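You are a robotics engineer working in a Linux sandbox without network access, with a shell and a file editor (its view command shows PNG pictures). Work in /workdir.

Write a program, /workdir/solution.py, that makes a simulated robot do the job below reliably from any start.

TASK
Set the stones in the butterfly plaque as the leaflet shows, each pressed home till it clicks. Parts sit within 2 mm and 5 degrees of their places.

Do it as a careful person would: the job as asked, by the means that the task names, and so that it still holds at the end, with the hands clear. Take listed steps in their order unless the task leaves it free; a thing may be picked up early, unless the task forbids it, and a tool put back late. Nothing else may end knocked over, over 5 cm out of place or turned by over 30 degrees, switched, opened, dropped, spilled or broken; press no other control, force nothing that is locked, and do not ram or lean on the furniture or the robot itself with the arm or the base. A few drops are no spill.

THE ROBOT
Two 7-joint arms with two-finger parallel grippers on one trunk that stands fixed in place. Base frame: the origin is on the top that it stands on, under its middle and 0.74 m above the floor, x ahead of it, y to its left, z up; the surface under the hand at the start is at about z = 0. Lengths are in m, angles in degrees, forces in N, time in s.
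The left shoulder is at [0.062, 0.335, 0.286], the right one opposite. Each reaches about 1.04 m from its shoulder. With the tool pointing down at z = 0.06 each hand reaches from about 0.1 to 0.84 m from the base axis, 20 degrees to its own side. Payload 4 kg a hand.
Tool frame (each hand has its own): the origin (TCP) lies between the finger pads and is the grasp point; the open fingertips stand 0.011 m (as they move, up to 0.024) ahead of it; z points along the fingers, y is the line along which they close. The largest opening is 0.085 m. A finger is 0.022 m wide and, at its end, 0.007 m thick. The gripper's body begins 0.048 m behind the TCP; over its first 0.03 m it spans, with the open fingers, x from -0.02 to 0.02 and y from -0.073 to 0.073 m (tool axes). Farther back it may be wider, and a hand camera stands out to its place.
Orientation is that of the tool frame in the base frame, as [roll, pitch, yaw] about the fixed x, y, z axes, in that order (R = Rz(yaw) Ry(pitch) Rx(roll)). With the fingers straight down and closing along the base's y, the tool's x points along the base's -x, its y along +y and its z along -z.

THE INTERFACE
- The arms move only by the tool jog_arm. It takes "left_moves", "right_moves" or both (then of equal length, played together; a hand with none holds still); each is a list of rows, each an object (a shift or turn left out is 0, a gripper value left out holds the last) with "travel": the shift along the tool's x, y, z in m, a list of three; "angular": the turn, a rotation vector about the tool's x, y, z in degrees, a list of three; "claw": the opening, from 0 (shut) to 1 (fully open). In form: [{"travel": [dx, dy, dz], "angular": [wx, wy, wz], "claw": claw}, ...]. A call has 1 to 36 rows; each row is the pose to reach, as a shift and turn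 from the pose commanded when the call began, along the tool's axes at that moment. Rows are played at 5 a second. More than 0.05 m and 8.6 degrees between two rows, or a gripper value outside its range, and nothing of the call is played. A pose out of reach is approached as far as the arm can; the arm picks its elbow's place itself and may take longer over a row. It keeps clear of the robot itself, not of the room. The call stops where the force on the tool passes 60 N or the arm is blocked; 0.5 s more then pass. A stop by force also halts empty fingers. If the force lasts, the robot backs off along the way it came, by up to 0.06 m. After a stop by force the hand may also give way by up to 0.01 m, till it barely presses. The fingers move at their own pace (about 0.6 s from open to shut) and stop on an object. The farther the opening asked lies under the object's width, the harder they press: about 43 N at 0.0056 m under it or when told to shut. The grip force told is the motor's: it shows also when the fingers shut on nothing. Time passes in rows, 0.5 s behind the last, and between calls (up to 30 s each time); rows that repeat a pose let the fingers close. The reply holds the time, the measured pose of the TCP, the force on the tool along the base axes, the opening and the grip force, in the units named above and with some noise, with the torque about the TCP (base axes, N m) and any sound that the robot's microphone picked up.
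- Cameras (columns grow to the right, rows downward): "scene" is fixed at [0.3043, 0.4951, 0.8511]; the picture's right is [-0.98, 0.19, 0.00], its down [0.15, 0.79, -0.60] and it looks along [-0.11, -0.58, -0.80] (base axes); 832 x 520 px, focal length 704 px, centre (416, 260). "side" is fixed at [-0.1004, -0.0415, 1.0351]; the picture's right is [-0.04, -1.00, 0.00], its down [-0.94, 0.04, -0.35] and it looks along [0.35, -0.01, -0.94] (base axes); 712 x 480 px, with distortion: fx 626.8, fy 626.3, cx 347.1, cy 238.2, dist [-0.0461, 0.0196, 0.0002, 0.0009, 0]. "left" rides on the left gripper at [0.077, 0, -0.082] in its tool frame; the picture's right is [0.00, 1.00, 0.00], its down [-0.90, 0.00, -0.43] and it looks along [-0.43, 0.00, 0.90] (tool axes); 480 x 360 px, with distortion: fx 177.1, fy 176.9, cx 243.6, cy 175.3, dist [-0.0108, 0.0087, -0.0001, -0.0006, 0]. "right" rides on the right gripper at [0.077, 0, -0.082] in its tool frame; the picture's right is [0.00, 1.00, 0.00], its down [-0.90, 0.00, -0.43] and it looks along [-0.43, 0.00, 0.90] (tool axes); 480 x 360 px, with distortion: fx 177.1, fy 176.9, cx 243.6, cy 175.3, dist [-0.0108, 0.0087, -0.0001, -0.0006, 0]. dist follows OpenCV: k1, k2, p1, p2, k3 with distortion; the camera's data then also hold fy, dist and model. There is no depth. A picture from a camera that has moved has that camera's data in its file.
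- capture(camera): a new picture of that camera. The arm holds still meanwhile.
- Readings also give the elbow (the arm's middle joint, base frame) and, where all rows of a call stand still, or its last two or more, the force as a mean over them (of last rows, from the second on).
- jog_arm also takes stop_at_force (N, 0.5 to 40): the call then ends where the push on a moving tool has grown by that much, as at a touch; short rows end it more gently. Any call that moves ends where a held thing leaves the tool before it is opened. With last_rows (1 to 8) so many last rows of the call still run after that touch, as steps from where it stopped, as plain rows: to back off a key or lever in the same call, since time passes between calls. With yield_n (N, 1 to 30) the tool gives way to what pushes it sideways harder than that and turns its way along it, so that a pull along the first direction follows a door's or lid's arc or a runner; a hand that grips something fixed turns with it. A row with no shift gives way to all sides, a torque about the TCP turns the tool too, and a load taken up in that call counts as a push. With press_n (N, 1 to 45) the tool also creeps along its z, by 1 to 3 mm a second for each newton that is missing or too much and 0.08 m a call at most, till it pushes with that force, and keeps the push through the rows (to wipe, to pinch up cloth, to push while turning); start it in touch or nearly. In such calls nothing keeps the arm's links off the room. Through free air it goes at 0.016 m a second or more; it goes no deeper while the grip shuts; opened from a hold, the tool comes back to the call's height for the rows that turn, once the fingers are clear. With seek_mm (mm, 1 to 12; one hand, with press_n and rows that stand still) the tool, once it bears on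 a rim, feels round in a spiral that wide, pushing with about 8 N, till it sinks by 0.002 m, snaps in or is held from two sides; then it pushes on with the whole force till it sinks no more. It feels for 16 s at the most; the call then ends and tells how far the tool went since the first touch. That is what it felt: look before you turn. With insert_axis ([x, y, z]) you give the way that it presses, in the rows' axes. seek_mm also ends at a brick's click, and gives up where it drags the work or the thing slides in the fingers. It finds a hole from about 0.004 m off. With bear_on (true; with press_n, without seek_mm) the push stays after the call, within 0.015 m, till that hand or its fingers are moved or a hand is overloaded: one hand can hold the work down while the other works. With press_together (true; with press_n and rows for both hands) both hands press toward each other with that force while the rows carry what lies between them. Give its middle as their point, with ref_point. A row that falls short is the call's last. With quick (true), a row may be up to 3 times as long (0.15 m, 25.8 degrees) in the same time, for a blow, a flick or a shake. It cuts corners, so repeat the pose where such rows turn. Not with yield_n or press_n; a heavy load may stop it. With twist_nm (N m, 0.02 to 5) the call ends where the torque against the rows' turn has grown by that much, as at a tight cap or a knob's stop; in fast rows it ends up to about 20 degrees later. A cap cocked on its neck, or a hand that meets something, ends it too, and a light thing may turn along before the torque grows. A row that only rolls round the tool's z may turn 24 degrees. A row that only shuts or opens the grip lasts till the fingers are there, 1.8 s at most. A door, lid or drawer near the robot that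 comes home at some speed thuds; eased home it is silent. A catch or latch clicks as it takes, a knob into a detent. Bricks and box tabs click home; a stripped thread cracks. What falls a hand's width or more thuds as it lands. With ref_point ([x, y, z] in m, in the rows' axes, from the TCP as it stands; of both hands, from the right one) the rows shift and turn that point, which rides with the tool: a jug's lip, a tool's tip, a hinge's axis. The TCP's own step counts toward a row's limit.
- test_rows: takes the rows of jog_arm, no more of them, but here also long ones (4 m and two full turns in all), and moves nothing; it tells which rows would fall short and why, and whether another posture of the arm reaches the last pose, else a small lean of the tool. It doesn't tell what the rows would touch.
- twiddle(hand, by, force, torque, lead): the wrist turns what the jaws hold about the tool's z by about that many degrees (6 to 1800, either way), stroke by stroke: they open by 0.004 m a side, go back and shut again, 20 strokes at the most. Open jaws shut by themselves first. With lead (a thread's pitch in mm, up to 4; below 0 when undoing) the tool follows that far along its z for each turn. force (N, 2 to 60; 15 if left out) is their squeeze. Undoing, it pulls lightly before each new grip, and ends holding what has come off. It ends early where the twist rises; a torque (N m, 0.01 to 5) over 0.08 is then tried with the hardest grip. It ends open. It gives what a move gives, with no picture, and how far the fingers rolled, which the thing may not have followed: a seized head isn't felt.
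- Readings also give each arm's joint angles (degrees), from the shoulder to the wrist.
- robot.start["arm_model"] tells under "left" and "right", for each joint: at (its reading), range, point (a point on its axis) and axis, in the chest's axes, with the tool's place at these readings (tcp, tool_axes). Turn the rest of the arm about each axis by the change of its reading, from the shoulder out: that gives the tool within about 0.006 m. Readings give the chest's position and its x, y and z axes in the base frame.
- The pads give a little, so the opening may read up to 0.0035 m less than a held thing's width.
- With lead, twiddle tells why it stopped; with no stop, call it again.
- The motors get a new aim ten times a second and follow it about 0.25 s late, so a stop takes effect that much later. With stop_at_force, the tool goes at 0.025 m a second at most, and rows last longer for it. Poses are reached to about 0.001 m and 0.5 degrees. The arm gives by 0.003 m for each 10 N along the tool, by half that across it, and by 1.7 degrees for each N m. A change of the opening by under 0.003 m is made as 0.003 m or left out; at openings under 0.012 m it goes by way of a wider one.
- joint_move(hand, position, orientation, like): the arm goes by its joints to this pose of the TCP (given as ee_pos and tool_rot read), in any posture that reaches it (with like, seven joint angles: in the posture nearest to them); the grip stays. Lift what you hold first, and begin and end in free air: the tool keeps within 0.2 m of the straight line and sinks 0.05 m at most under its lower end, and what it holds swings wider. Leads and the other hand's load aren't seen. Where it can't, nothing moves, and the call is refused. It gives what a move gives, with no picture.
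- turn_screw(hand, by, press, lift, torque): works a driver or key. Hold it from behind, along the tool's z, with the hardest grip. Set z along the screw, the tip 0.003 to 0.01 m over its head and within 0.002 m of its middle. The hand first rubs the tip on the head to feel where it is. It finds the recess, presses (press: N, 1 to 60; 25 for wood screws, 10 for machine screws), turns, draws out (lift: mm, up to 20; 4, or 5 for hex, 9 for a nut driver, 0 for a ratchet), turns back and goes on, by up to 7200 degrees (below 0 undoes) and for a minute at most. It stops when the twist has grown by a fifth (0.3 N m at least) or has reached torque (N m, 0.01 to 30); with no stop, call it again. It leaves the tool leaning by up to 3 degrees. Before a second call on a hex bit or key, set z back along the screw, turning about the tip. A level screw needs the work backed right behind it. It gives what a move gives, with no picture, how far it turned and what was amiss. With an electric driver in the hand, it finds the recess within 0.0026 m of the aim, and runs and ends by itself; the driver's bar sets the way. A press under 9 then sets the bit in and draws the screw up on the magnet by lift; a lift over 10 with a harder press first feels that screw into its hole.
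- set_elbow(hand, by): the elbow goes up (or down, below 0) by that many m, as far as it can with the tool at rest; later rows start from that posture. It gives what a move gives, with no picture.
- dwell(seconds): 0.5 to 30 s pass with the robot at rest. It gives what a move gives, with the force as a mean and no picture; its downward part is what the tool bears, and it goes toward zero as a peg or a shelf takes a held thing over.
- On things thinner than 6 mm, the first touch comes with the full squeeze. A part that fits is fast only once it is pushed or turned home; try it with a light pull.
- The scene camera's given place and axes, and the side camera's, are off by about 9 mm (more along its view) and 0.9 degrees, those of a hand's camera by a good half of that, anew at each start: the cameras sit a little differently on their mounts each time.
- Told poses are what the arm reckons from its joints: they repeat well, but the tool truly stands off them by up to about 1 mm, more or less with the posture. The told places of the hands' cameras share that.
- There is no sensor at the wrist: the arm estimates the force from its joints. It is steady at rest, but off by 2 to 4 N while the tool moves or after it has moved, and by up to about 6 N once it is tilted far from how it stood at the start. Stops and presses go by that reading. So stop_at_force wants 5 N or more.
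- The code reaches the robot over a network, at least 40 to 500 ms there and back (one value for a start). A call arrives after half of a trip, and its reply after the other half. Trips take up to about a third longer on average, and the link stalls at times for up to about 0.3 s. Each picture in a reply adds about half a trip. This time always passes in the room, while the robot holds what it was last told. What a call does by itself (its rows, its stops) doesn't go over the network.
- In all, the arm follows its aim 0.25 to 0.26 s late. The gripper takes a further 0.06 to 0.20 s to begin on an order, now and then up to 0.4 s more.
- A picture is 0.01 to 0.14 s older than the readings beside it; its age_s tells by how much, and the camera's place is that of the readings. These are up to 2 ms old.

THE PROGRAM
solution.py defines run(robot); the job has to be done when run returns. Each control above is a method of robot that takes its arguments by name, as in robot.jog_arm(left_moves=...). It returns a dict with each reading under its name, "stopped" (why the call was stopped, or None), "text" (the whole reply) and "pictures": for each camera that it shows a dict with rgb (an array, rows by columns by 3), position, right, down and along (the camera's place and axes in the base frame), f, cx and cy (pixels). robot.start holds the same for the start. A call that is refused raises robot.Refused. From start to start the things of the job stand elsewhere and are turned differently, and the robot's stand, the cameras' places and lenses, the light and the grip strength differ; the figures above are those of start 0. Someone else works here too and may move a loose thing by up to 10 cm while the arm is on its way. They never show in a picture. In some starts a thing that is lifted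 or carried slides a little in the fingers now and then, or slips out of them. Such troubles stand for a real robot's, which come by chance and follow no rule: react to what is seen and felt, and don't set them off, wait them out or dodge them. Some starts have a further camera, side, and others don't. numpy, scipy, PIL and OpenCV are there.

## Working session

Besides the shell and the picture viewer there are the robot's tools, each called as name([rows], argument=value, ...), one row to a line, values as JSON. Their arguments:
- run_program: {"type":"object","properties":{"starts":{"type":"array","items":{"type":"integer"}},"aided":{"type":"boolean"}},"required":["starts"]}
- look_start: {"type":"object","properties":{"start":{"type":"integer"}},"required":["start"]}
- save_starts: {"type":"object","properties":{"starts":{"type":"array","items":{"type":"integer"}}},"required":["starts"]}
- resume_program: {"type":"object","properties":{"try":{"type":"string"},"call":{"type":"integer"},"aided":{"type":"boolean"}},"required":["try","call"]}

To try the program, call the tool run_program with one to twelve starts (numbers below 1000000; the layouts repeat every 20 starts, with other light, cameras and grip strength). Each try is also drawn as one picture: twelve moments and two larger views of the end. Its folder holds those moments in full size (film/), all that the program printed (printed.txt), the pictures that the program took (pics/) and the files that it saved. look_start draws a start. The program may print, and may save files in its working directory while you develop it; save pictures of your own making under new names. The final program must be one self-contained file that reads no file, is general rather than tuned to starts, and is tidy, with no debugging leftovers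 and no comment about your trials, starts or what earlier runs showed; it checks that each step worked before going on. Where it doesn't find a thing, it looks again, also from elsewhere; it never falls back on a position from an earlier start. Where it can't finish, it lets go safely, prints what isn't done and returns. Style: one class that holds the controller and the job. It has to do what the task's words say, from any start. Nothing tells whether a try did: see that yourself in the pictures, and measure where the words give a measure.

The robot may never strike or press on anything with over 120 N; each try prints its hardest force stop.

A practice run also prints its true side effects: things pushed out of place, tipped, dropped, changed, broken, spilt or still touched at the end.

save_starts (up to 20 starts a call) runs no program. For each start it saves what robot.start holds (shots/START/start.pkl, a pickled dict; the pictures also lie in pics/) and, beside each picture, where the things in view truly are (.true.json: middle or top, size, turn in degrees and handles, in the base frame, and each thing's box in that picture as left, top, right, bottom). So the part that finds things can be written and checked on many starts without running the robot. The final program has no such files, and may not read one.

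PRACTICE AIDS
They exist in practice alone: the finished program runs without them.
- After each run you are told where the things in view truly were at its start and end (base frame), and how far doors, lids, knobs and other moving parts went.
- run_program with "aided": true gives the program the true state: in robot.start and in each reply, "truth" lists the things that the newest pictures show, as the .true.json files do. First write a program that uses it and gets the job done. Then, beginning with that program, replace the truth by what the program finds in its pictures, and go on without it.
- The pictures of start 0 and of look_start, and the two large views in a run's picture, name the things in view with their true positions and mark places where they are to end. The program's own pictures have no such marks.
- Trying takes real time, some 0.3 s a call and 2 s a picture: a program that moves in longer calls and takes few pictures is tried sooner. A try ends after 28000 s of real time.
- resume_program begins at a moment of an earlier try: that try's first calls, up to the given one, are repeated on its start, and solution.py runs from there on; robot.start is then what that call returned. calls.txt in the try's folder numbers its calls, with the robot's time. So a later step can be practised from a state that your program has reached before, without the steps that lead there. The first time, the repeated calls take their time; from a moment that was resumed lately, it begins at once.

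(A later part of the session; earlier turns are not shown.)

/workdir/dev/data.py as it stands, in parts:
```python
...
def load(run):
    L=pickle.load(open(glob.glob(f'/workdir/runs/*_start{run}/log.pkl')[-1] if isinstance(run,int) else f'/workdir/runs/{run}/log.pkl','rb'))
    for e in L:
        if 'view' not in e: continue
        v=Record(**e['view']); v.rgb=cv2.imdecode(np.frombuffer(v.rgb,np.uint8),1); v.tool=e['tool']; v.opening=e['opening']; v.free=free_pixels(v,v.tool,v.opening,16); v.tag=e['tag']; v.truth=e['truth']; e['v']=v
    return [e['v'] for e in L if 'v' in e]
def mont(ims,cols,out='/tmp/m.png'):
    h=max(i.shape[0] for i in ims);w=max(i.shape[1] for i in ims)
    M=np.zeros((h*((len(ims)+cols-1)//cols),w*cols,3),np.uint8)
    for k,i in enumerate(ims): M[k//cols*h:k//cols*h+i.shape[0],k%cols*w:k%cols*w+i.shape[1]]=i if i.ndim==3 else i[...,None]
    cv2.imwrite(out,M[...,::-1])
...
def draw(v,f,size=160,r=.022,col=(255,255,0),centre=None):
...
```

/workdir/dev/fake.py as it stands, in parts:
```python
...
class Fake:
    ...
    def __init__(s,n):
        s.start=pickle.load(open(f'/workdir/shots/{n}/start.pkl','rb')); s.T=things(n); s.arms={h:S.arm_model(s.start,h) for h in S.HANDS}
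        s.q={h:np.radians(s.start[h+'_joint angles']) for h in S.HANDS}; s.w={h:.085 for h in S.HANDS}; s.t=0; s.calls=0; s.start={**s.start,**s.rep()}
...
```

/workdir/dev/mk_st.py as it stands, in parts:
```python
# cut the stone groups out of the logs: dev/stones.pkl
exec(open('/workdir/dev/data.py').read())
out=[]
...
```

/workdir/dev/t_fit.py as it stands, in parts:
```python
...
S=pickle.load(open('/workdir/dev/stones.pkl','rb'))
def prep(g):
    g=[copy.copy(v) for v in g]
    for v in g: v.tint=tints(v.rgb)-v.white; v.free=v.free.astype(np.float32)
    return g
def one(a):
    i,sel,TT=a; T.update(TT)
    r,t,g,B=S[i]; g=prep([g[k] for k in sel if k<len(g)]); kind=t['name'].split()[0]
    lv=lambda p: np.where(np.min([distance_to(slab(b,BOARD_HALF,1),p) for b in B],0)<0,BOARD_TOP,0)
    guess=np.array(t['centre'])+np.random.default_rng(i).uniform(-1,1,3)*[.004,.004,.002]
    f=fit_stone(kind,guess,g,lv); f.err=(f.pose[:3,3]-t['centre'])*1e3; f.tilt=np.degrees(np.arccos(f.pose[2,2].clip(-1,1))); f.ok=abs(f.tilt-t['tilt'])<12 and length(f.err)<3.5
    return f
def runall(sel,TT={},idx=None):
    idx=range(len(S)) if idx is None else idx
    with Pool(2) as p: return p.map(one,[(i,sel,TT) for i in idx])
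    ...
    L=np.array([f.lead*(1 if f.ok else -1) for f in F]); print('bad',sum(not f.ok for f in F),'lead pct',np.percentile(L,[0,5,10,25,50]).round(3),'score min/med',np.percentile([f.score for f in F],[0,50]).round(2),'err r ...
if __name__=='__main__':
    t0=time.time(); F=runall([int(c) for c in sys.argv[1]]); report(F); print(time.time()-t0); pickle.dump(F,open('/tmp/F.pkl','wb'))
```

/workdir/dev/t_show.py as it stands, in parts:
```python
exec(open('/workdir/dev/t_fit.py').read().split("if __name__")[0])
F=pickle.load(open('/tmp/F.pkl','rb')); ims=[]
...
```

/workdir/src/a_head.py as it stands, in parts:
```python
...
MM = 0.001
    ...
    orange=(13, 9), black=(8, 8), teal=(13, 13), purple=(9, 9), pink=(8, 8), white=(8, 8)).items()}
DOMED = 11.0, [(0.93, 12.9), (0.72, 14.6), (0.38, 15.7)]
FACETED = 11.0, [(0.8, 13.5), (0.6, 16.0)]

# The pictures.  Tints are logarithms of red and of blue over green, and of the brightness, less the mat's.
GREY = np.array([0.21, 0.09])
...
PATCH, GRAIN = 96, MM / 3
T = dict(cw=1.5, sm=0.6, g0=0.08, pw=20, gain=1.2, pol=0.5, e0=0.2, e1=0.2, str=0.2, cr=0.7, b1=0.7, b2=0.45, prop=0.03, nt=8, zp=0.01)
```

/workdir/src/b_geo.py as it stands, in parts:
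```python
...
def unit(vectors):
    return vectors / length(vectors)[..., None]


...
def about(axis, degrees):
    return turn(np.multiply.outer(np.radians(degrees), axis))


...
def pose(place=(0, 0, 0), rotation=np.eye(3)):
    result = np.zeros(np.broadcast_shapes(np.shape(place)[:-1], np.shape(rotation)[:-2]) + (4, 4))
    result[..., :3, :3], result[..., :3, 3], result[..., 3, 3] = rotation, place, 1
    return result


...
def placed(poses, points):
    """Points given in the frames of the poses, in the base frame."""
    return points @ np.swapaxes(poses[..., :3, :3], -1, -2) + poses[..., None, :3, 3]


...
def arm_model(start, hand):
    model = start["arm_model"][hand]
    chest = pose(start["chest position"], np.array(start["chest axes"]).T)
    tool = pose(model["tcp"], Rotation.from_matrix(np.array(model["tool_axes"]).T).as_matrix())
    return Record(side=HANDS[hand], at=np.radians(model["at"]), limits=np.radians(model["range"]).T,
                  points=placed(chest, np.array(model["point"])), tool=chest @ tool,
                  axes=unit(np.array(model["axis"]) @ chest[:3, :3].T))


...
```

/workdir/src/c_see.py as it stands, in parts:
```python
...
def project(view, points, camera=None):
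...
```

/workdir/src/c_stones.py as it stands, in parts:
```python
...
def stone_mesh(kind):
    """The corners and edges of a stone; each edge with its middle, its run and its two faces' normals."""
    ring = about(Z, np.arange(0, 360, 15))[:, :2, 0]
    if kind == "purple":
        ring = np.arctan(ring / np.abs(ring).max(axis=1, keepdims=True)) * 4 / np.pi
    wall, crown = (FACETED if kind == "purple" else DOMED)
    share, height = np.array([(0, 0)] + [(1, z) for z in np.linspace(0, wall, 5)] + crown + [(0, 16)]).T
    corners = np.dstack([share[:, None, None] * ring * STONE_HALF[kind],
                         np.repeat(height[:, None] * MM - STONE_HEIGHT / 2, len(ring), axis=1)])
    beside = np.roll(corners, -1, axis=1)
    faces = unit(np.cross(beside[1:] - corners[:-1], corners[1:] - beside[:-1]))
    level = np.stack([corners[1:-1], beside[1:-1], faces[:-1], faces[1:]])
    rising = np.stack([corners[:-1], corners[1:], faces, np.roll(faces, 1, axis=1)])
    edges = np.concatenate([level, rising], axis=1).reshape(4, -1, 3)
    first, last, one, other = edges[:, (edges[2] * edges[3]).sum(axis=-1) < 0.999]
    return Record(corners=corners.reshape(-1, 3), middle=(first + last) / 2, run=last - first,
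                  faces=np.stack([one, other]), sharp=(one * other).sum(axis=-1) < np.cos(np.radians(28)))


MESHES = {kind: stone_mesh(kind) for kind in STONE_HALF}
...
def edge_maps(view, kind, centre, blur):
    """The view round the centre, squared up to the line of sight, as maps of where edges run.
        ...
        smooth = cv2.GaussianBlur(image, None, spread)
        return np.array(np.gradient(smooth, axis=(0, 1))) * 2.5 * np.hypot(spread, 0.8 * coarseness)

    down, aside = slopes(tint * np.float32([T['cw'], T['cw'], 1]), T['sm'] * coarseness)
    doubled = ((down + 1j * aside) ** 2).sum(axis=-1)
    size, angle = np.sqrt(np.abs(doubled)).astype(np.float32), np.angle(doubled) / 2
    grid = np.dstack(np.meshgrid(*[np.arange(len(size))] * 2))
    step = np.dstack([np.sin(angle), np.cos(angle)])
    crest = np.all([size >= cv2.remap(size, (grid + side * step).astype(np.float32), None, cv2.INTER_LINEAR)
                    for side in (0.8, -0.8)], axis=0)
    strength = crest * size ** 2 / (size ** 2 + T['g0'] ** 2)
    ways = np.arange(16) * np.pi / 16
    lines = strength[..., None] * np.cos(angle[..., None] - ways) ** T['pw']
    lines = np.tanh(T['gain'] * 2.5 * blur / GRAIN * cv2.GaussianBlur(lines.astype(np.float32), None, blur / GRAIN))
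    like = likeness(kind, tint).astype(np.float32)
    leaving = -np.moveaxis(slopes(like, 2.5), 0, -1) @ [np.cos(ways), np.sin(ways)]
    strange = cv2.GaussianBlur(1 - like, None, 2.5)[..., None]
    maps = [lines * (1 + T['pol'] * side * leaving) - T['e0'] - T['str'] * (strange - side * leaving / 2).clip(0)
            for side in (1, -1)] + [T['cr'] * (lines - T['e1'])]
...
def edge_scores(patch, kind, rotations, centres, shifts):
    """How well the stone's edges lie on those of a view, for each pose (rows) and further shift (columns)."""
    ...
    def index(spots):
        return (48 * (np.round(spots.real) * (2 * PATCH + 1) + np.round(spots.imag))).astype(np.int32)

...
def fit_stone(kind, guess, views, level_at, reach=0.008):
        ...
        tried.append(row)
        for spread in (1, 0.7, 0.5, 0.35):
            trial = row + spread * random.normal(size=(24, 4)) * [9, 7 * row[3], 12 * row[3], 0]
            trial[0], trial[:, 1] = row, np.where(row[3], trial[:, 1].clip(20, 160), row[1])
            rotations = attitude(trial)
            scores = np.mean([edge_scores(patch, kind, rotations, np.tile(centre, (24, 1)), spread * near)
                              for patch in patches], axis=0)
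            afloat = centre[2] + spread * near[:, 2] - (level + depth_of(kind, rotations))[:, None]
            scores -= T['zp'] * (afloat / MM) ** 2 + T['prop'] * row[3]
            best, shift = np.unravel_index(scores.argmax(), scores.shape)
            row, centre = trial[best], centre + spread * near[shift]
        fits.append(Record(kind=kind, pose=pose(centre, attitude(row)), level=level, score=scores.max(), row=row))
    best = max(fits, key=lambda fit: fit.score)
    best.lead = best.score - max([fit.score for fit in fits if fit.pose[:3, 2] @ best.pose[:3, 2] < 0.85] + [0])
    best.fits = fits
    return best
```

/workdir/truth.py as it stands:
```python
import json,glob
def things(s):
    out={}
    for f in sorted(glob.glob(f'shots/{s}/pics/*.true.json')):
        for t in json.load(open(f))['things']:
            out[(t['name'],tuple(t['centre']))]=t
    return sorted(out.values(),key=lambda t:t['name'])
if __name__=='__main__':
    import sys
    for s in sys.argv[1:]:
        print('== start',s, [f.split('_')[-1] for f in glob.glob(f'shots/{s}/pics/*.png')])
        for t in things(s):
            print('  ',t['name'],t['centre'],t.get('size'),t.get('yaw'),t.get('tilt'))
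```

View /tmp/m.png

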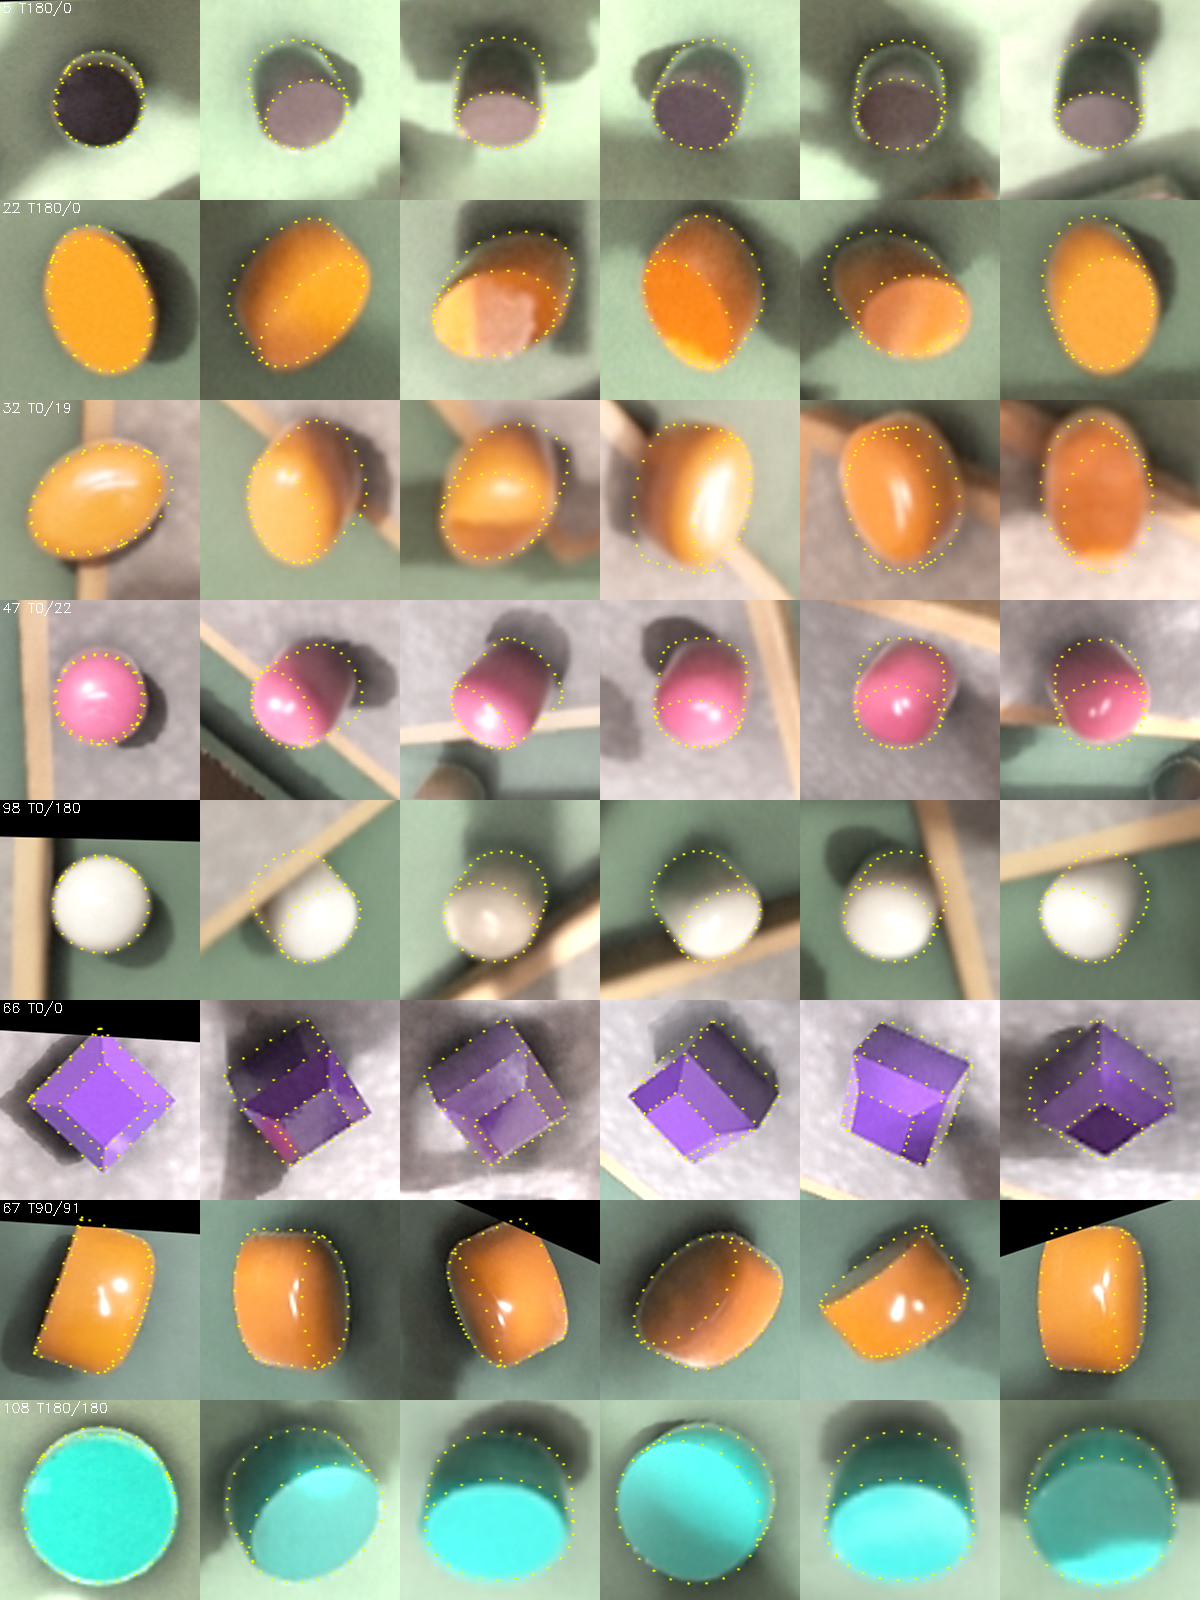

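```bash
cd /workdir && python3 - <<'E'
s=open('/workdir/src/c_stones.py').read()
s=s.replace('''                  faces=np.stack([one, other]), sharp=(one * other).sum(axis=-1) < np.cos(np.radians(28)))''','''                  faces=np.stack([one, other]), sharp=(kind == "purple") | (one[:, 2] < -0.9))''')
open('/workdir/src/c_stones.py','w').write(s)
E
cat > dev/t_prof.py <<'E'
exec(open('/workdir/dev/t_fit.py').read().split("if __name__")[0])
F=pickle.load(open('/tmp/F.pkl','rb'))
# radial profile from lying stones: edge evidence as a function of (height, radius share), by a family of thin test rings
def job(i):
    r,t,g,B=S[i]; f=F[i]; g=prep(g); out=[]
    P=[edge_maps(v,f.kind,f.pose[:3,3],.4*MM) for v in g]
    near=np.array(list(product(np.arange(-3,4),repeat=3)))*MM/3
    for prof in PROFS:
        globals()['DOMED']=globals()['FACETED']=prof; MESHES[f.kind]=stone_mesh(f.kind)
        sc=np.mean([edge_scores(p,f.kind,f.pose[None,:3,:3],f.pose[None,:3,3],near) for p in P],0)[0]
        out.append([sc.max(),*(f.err+near[sc.argmax()]*1e3)])
    return out
def sup(w,p):
    a=np.radians([22,45,68]); return (w,[(np.cos(x)**(2/p),w+(16-w)*np.sin(x)**(2/p)) for x in a])
for kinds in (('pink','white','black'),('orange',),('teal',),('purple',)):
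    if kinds[0]=='purple': keys=list(product((10,10.5,11,11.5,12),(.54,.58,.62,.66))); PROFS=[(w,[((1+s)/2,(w+16)/2),(s,16)]) for w,s in keys]
    else: keys=list(product((8,9,10,11,12,13),(1.6,2,2.5,3))); PROFS=[sup(*k) for k in keys]
    idx=[i for i,f in enumerate(F) if f.ok and f.kind in kinds]
    with Pool(2) as p: R=np.array(p.map(job,idx))
    m=R[...,0].mean(0); print(kinds,len(idx))
    for k in np.argsort(-m)[:6]:
        print('  ',keys[k],'%.3f'%m[k],{tl:R[[j for j,i in enumerate(idx) if S[i][1]['tilt']==tl],k,3].mean().round(2) for tl in (0,90,180) if any(S[i][1]['tilt']==tl for i in idx)})
E
export OMP_NUM_THREADS=1 OPENBLAS_NUM_THREADS=1; python3 dev/t_fit.py 012345; python3 dev/t_prof.py
```

```text
5 20 black true 180 got 180 [-0.6  1.  -0.6] score 0.25 lead 0.01 OK
13 21 white true 0 got 0 [-0.4  0.8  1.6] score 0.24 lead 0.02 OK
19 21 pink true 0 got 0 [1.4 0.2 1.5] score 0.47 lead 0.01 OK
21 21 white true 0 got 180 [ 1.4  0.  -1.3] score 0.13 lead 0.03 BAD
27 22 black true 180 got 20 [2.1 0.  2.6] score 0.23 lead 0.04 BAD
41 23 pink true 0 got 0 [1.  0.6 1.2] score 0.50 lead 0.04 OK
51 24 white true 0 got 0 [-0.3  0.1  0.9] score 0.23 lead 0.03 OK
80 27 white true 0 got 0 [-1.1 -0.7  1.6] score 0.38 lead 0.01 OK
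83 27 orange true 35 got 30 [-0.1  0.7  1.7] score 0.52 lead 0.05 OK
85 27 white true 0 got 0 [1.2 0.3 0.9] score 0.28 lead 0.04 OK
96 28 pink true 0 got 180 [-0.2 -0.8 -1.8] score 0.61 lead 0.00 BAD
98 29 white true 0 got 0 [ 0.4 -0.5  1.4] score 0.44 lead 0.03 OK
100 29 pink true 0 got 180 [ 0.2 -0.6 -2. ] score 0.45 lead 0.01 BAD
bad 4 lead pct [-0.04  0.01  0.04  0.09  0.16] score min/med [0.13 0.5 ] err rms [0.8  0.79 0.95]
59.700363636016846
('pink', 'white', 'black') 45
   (11, 1.6) 0.435 {0: np.float64(1.61), 90: np.float64(1.05), 180: np.float64(-0.23)}
   (10, 2) 0.432 {0: np.float64(1.53), 90: np.float64(0.99), 180: np.float64(-0.16)}
   (11, 2) 0.430 {0: np.float64(1.27), 90: np.float64(0.81), 180: np.float64(-0.23)}
   (9, 2.5) 0.417 {0: np.float64(1.34), 90: np.float64(0.93), 180: np.float64(-0.16)}
   (10, 2.5) 0.414 {0: np.float64(1.05), 90: np.float64(0.75), 180: np.float64(-0.23)}
   (12, 1.6) 0.413 {0: np.float64(1.05), 90: np.float64(0.72), 180: np.float64(-0.23)}
('orange',) 20
   (8, 2.5) 0.499 {0: np.float64(1.62), 90: np.float64(0.88), 180: np.float64(-0.12)}
   (9, 2.5) 0.495 {0: np.float64(1.29), 90: np.float64(0.71), 180: np.float64(-0.12)}
   (10, 2) 0.495 {0: np.float64(1.51), 90: np.float64(0.96), 180: np.float64(-0.12)}
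   (9, 2) 0.490 {0: np.float64(1.77), 90: np.float64(0.96), 180: np.float64(-0.29)}
   (8, 3) 0.486 {0: np.float64(1.03), 90: np.float64(0.79), 180: np.float64(-0.12)}
   (11, 2) 0.476 {0: np.float64(0.95), 90: np.float64(0.71), 180: np.float64(-0.12)}
('teal',) 20
   (8, 2.5) 0.509 {0: np.float64(1.61), 180: np.float64(-0.83)}
   (9, 2.5) 0.507 {0: np.float64(1.15), 180: np.float64(-0.83)}
   (10, 2) 0.501 {0: np.float64(1.43), 180: np.float64(-0.83)}
   (8, 3) 0.498 {0: np.float64(1.0), 180: np.float64(-0.83)}
   (9, 2) 0.492 {0: np.float64(1.7), 180: np.float64(-0.83)}
   (10, 2.5) 0.481 {0: np.float64(0.88), 180: np.float64(-0.83)}
('purple',) 20
   (11.5, 0.54) 0.694 {0: np.float64(0.49), 90: np.float64(0.59)}
   (11, 0.54) 0.689 {0: np.float64(0.86), 90: np.float64(0.76)}
   (11.5, 0.58) 0.660 {0: np.float64(0.44), 90: np.float64(0.59)}
   (10.5, 0.54) 0.653 {0: np.float64(1.34), 90: np.float64(0.76)}
   (12, 0.54) 0.649 {0: np.float64(0.34), 90: np.float64(0.59)}
   (11, 0.58) 0.642 {0: np.float64(0.88), 90: np.float64(0.68)}
```

```bash
cd /workdir && python3 - <<'E'
s=open('dev/t_prof.py').read()
s=s[:s.index('for kinds in')]
s=s.replace("near=np.array(list(product(np.arange(-3,4),repeat=3)))*MM/3","near=np.array(list(product(np.arange(-3,4),np.arange(-3,4),[0])))*MM/3+Z*(ZB-f.err[2])*MM")
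s+='''
for ZB in (0,.5):
  for kinds in (('pink','white','black'),('orange',),('teal',)):
    keys=list(product((9,10,11,11.5,12,13),(1.6,2,2.3,2.6,3))); PROFS=[sup(*k) for k in keys]
    idx=[i for i,f in enumerate(F) if f.ok and f.kind in kinds]
    with Pool(2) as p: R=np.array(p.map(job,idx))
    for tl in (0,90,180):
        j=[j for j,i in enumerate(idx) if S[i][1]['tilt']==tl]
        if j: m=R[j,:,0].mean(0); print(ZB,kinds[0],tl,len(j),*[(keys[k],float(m[k].round(3))) for k in np.argsort(-m)[:5]])
'''
open('dev/t_prof2.py','w').write(s)
E
export OMP_NUM_THREADS=1 OPENBLAS_NUM_THREADS=1; python3 dev/t_prof2.py
python3 - <<'E'
exec(open('/workdir/dev/t_fit.py').read().split("if __name__")[0])
F=pickle.load(open('/tmp/F.pkl','rb')); ims=[]
for i,f in enumerate(F):
    if S[i][1]['tilt']==90 and f.kind!='purple':
        v=min(S[i][2],key=lambda v:abs(unit(v.camera[:3,3]-f.pose[:3,3])@f.pose[:3,2]))
        if abs(unit(v.camera[:3,3]-f.pose[:3,3])@f.pose[:3,2])<.15: ims.append(draw(v,f,340,.017))
mont(ims[:12],4)
E
```

```text
0 pink 0 27 ((12, 2.3), 0.322) ((11.5, 2.6), 0.321) ((11, 3), 0.317) ((12, 2.6), 0.314) ((11, 2.6), 0.312)
0 pink 90 11 ((11, 2.3), 0.422) ((12, 2), 0.421) ((11.5, 2.3), 0.419) ((11.5, 2), 0.419) ((12, 2.3), 0.414)
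0 pink 180 5 ((9, 2.3), 0.362) ((9, 2), 0.36) ((10, 2), 0.357) ((9, 2.6), 0.356) ((10, 2.3), 0.355)
0 orange 0 9 ((9, 3), 0.309) ((10, 3), 0.308) ((11, 2.6), 0.307) ((11, 2.3), 0.305) ((10, 2.6), 0.304)
0 orange 90 4 ((9, 3), 0.544) ((11, 2.6), 0.544) ((10, 2.6), 0.542) ((10, 3), 0.542) ((11.5, 2.3), 0.542)
0 orange 180 4 ((9, 2.6), 0.562) ((9, 2.3), 0.561) ((9, 2), 0.561) ((10, 2.3), 0.559) ((10, 2), 0.558)
0 teal 0 11 ((10, 3), 0.39) ((9, 3), 0.386) ((11, 2.6), 0.384) ((11, 2.3), 0.383) ((10, 2.6), 0.379)
0 teal 180 1 ((9, 2.3), 0.666) ((9, 2.6), 0.652) ((9, 2), 0.651) ((10, 2), 0.65) ((10, 1.6), 0.629)
0.5 pink 0 27 ((11, 2.3), 0.339) ((11.5, 2), 0.339) ((12, 2), 0.336) ((11.5, 2.3), 0.336) ((10, 2.6), 0.332)
0.5 pink 90 11 ((11.5, 2), 0.483) ((11, 2.3), 0.48) ((11, 2), 0.477) ((12, 2), 0.477) ((11.5, 2.3), 0.473)
0.5 pink 180 5 ((9, 2.3), 0.338) ((9, 2.6), 0.338) ((10, 2.3), 0.334) ((10, 2), 0.332) ((9, 3), 0.33)
0.5 orange 0 9 ((9, 2.6), 0.352) ((9, 3), 0.349) ((11, 2), 0.347) ((10, 2.6), 0.347) ((10, 2.3), 0.344)
0.5 orange 90 4 ((10, 2.6), 0.588) ((9, 3), 0.587) ((11, 2.3), 0.584) ((10, 2.3), 0.58) ((11.5, 2), 0.58)
0.5 orange 180 4 ((9, 2.6), 0.527) ((9, 2.3), 0.521) ((10, 2.3), 0.52) ((9, 3), 0.52) ((10, 2.6), 0.516)
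0.5 teal 0 11 ((9, 3), 0.442) ((10, 2.6), 0.435) ((10, 2.3), 0.424) ((9, 2.6), 0.423) ((11, 2), 0.416)
0.5 teal 180 1 ((9, 2.6), 0.589) ((10, 2.3), 0.579) ((9, 3), 0.574) ((11, 2), 0.572) ((10, 2.6), 0.568)
```

View /tmp/m.png

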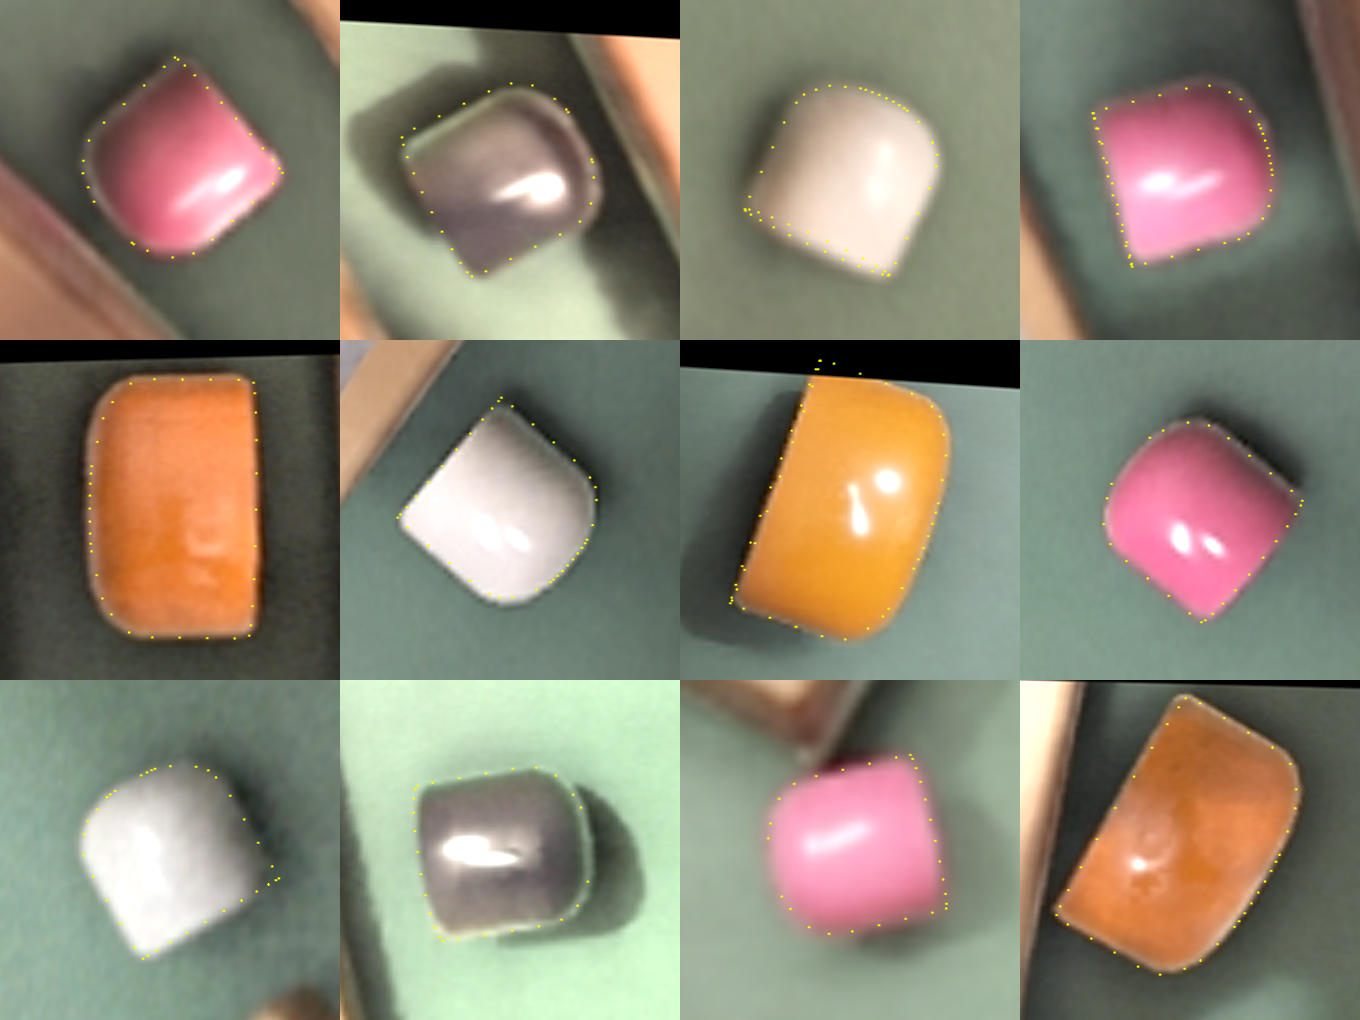

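```bash
cd /workdir && python3 - <<'E'
s=open('src/a_head.py').read()
s=s.replace("DOMED = 11.0, [(0.93, 12.9), (0.72, 14.6), (0.38, 15.7)]","DOMED = 11.5, [(0.93, 13.3), (0.72, 14.8), (0.4, 15.7)]").replace("FACETED = 11.0, [(0.8, 13.5), (0.6, 16.0)]","FACETED = 11.5, [(0.775, 13.75), (0.55, 16.0)]")
s=s.replace("zp=0.01)","zp=0.01, zb=0.3, sh=0.0, shd=3, log=10)")
open('src/a_head.py','w').write(s)
s=open('src/c_stones.py').read()
s=s.replace('''    crest = np.all([size >= cv2.remap(size, (grid + side * step).astype(np.float32), None, cv2.INTER_LINEAR)
                    for side in (0.8, -0.8)], axis=0)
''','''    beside = np.array([cv2.remap(size, (grid + side * step).astype(np.float32), None, cv2.INTER_LINEAR)
                       for side in (0.8, -0.8, T['shd'] * coarseness, -T['shd'] * coarseness)])
    crest = size >= beside[:2].max(axis=0)
    size = (size - T['sh'] * beside[2:].mean(axis=0)).clip(0)
''').replace("scores -= T['zp'] * (afloat / MM) ** 2","scores -= T['zp'] * (afloat / MM - T['zb']) ** 2")
open('src/c_stones.py','w').write(s)
E
cat > dev/t_tune.py <<'E'
exec(open('/workdir/dev/t_fit.py').read().split("if __name__")[0])
idx=[i for i,s in enumerate(S) if s[1]['name'].split()[0] in('white','black','pink') or s[1]['tilt']>100]
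def ev(TT):
    F=runall([0,1,2,3],{**T,**TT},idx[0::2])+runall([2,3,4,5],{**T,**TT},idx[1::2])
    L=np.array([f.lead if f.ok else -max(f.lead,.01) for f in F]); sc=np.std(L)+np.mean(L)*.5
    return np.mean(np.exp(-4*L.clip(-.1*sc/.2)/sc)),sum(L<0),np.percentile(L,[0,5,10,25,50]).round(3),np.median([f.score for f in F]).round(2)
print(len(idx),ev({}),flush=True)
for a in sys.argv[1:]:
    TT=eval('dict(%s)'%a); print(a,ev(TT),flush=True)
E
export OMP_NUM_THREADS=1 OPENBLAS_NUM_THREADS=1; time python3 dev/t_tune.py sh=1 sh=1,shd=2.2 g0=.04 g0=.14 zp=.025 cr=1.2 e1=.35 pol=0 pol=1 str=0 str=.5 b2=.33
```

```text
55 (np.float32(0.15166038), np.int64(1), array([-0.04,  0.02,  0.04,  0.09,  0.15]), np.float32(0.48))
sh=1 (np.float32(0.18301614), np.int64(2), array([-0.07,  0.03,  0.07,  0.1 ,  0.16]), np.float32(0.45))
sh=1,shd=2.2 (np.float32(0.11226415), np.int64(1), array([-0.04,  0.04,  0.08,  0.11,  0.15]), np.float32(0.44))
g0=.04 (np.float32(0.15641193), np.int64(1), array([-0.04,  0.02,  0.04,  0.08,  0.14]), np.float32(0.49))
g0=.14 (np.float32(0.16299738), np.int64(2), array([-0.04,  0.03,  0.05,  0.09,  0.15]), np.float32(0.47))
zp=.025 (np.float32(0.070339456), np.int64(1), array([-0.01,  0.06,  0.09,  0.13,  0.19]), np.float32(0.47))
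cr=1.2 (np.float32(0.19455107), np.int64(2), array([-0.04,  0.01,  0.04,  0.07,  0.13]), np.float32(0.49))
e1=.35 (np.float32(0.15963854), np.int64(1), array([-0.07,  0.05,  0.07,  0.1 ,  0.15]), np.float32(0.48))
pol=0 (np.float32(0.124637105), np.int64(1), array([-0.01,  0.01,  0.03,  0.07,  0.11]), np.float32(0.33))
pol=1 (np.float32(0.19944094), np.int64(2), array([-0.07,  0.02,  0.04,  0.11,  0.17]), np.float32(0.71))
str=0 (np.float32(0.13388723), np.int64(1), array([-0.03,  0.02,  0.04,  0.09,  0.13]), np.float32(0.58))
str=.5 (np.float64(0.19134547270141156), np.int64(2), array([-0.06,  0.01,  0.04,  0.09,  0.15]), np.float32(0.37))
b2=.33 (np.float64(0.2641961796171088), np.int64(3), array([-0.09,  0.01,  0.05,  0.08,  0.13]), np.float32(0.37))
real	4m37.068s
user	7m55.607s
sys	0m17.605s
```

```bash
cd /workdir && sed -i 's/zp=0.01, zb=0.3, sh=0.0, shd=3/zp=0.02, zb=0.3, sh=1.0, shd=2.2/; s/pol=0.5, e0=0.2, e1=0.2, str=0.2/pol=0.3, e0=0.2, e1=0.25, str=0.1/' src/a_head.py && export OMP_NUM_THREADS=1 OPENBLAS_NUM_THREADS=1; python3 dev/t_fit.py 0123; python3 - <<'E'
exec(open('/workdir/dev/t_fit.py').read().split("if __name__")[0])
F=runall([0,1,2,3,4,5],dict(zp=.002))
for r in range(20,30):
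    print(r,*['%s%s%d:%.1f'%(S[i][2][0].hand[0].upper(),f.kind[:2],S[i][1]['tilt'],f.err[2]) for i,f in enumerate(F) if S[i][0]==r and f.ok and S[i][1]['tilt'] in(0,90,180)])
E
```

```text
5 20 black true 180 got 0 [-0.6  0.5  1.7] score 0.22 lead 0.05 BAD
16 21 black true 90 got 90 [-0.5  0.4  1. ] score 0.14 lead 0.05 OK
21 21 white true 0 got 0 [ 1.6 -0.7  0.8] score 0.20 lead 0.04 OK
22 22 orange true 180 got 180 [ 1.6  1.6 -0.3] score 0.34 lead 0.05 OK
27 22 black true 180 got 180 [1.6 0.5 0. ] score 0.15 lead 0.01 OK
32 22 orange true 0 got 20 [-0.9  0.2  2.7] score 0.26 lead 0.16 BAD
47 24 pink true 0 got 20 [0.6 0.3 1.8] score 0.34 lead 0.18 BAD
48 24 black true 180 got 180 [ 0.5  0.1 -0.1] score 0.20 lead 0.03 OK
83 27 orange true 35 got 21 [-0.5  0.7  1.7] score 0.40 lead 0.01 BAD
bad 4 lead pct [-0.18  0.03  0.07  0.13  0.21] score min/med [0.14 0.44] err rms [0.81 0.79 0.73]
38.53770422935486
20 Ror0:0.3 Rte0:0.0 Rpu0:0.0 Rpi0:0.7 Lpi90:0.8 Lwh0:1.0 Lte0:0.5 Lpu90:0.7
21 Rpi0:1.4 Rwh0:1.4 Rpu0:0.5 Ror0:0.4 Rbl90:1.0 Lpu0:1.0 Lte0:0.7 Lpi0:1.0 Lwh0:1.4
22 Ror180:0.0 Rte0:0.4 Rpu0:-0.1 Rpi0:0.4 Rpi0:0.5 Lwh90:1.2 Lpu0:0.2 Lor0:0.7
23 Rwh0:0.7 Rpu0:0.2 Rpi0:0.3 Rbl0:0.0 Rwh0:1.2 Lte0:1.0 Lpi0:1.0 Lpu0:0.8 Lor180:0.2
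24 Ror0:0.5 Rte0:0.4 Rpu90:0.7 Rpi0:1.4 Rbl180:-0.5 Rwh180:0.2 Rpi90:1.2 Rwh0:1.2 Lor180:0.0 Lpu0:0.5
25 Rwh0:0.8 Rte0:0.3 Rpu0:0.4 Rbl0:0.4 Ror0:0.8 Lor90:0.9 Lpi0:1.2 Lpu0:0.7 Lwh0:1.2 Lte0:0.8
26 Rwh90:0.7 Rpu0:0.4 Ror90:0.7 Rbl0:1.0 Rpi90:0.5 Rpu0:0.5 Lor0:0.5 Lpi0:0.5 Lte0:0.2 Lwh90:0.6
27 Rbl90:0.7 Rpi180:0.4 Rte0:1.2 Rpu0:1.0 Rwh0:1.4 Ror0:1.4 Rpi90:1.4 Lwh0:1.0 Lpu90:0.8
28 Rpu0:0.8 Rte0:0.5 Rbl0:0.4 Rpi0:1.0 Ror90:0.7 Rwh0:0.9 Rwh90:0.2 Lpu90:0.7 Lpi0:1.0 Lor90:0.7
29 Rwh0:1.4 Rpi0:1.4 Rpu0:1.0 Ror0:0.7 Rbl180:0.0 Ror180:0.4 Rpu0:0.7 Lwh90:0.4 Lpi0:0.3
```

```bash
cd /workdir && python3 - <<'E'
exec(open('/workdir/dev/data.py').read())
from truth import things
ims=[]
for n in range(20):
    st=pickle.load(open(f'shots/{n}/start.pkl','rb')); t=[t for t in things(n) if t['name'].endswith('leaflet')][0]
    F=pose([*t['centre'][:2],0],about(Z,t['yaw']+90))@pose([-.089,0,0],about(Y,19))
    g=np.stack(np.broadcast_arrays(0,np.linspace(.22,-.22,330)[None],np.linspace(.29,0,218)[:,None]),-1); P=placed(F,g)
    best=None
    for c,p in st['pictures'].items():
        v=Record(camera=pose(p['position'],np.array([p['right'],p['down'],p['along']]).T),focal=np.array([p['f']]*2),centre=np.array([p['cx'],p['cy']]),dist=np.array(p.get('dist',np.zeros(5))))
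        u=project(v,P).astype(np.float32); h,w=p['rgb'].shape[:2]; ok=(u[...,0]>0)&(u[...,0]<w)&(u[...,1]>0)&(u[...,1]<h)
        if (v.camera[:3,3]-F[:3,3])@F[:3,0]>-.05: continue
        sc=ok.mean()*(2 if c=='side' else 1)
        if best is None or sc>best[0]: best=(sc,cv2.remap(p['rgb'],u,None,cv2.INTER_CUBIC),c)
    im=best[1]; cv2.putText(im,f'{n}{best[2]}',(2,12),0,.5,(255,0,0)); ims.append(im)
mont(ims,4)
E
```

```text
(no output)
```

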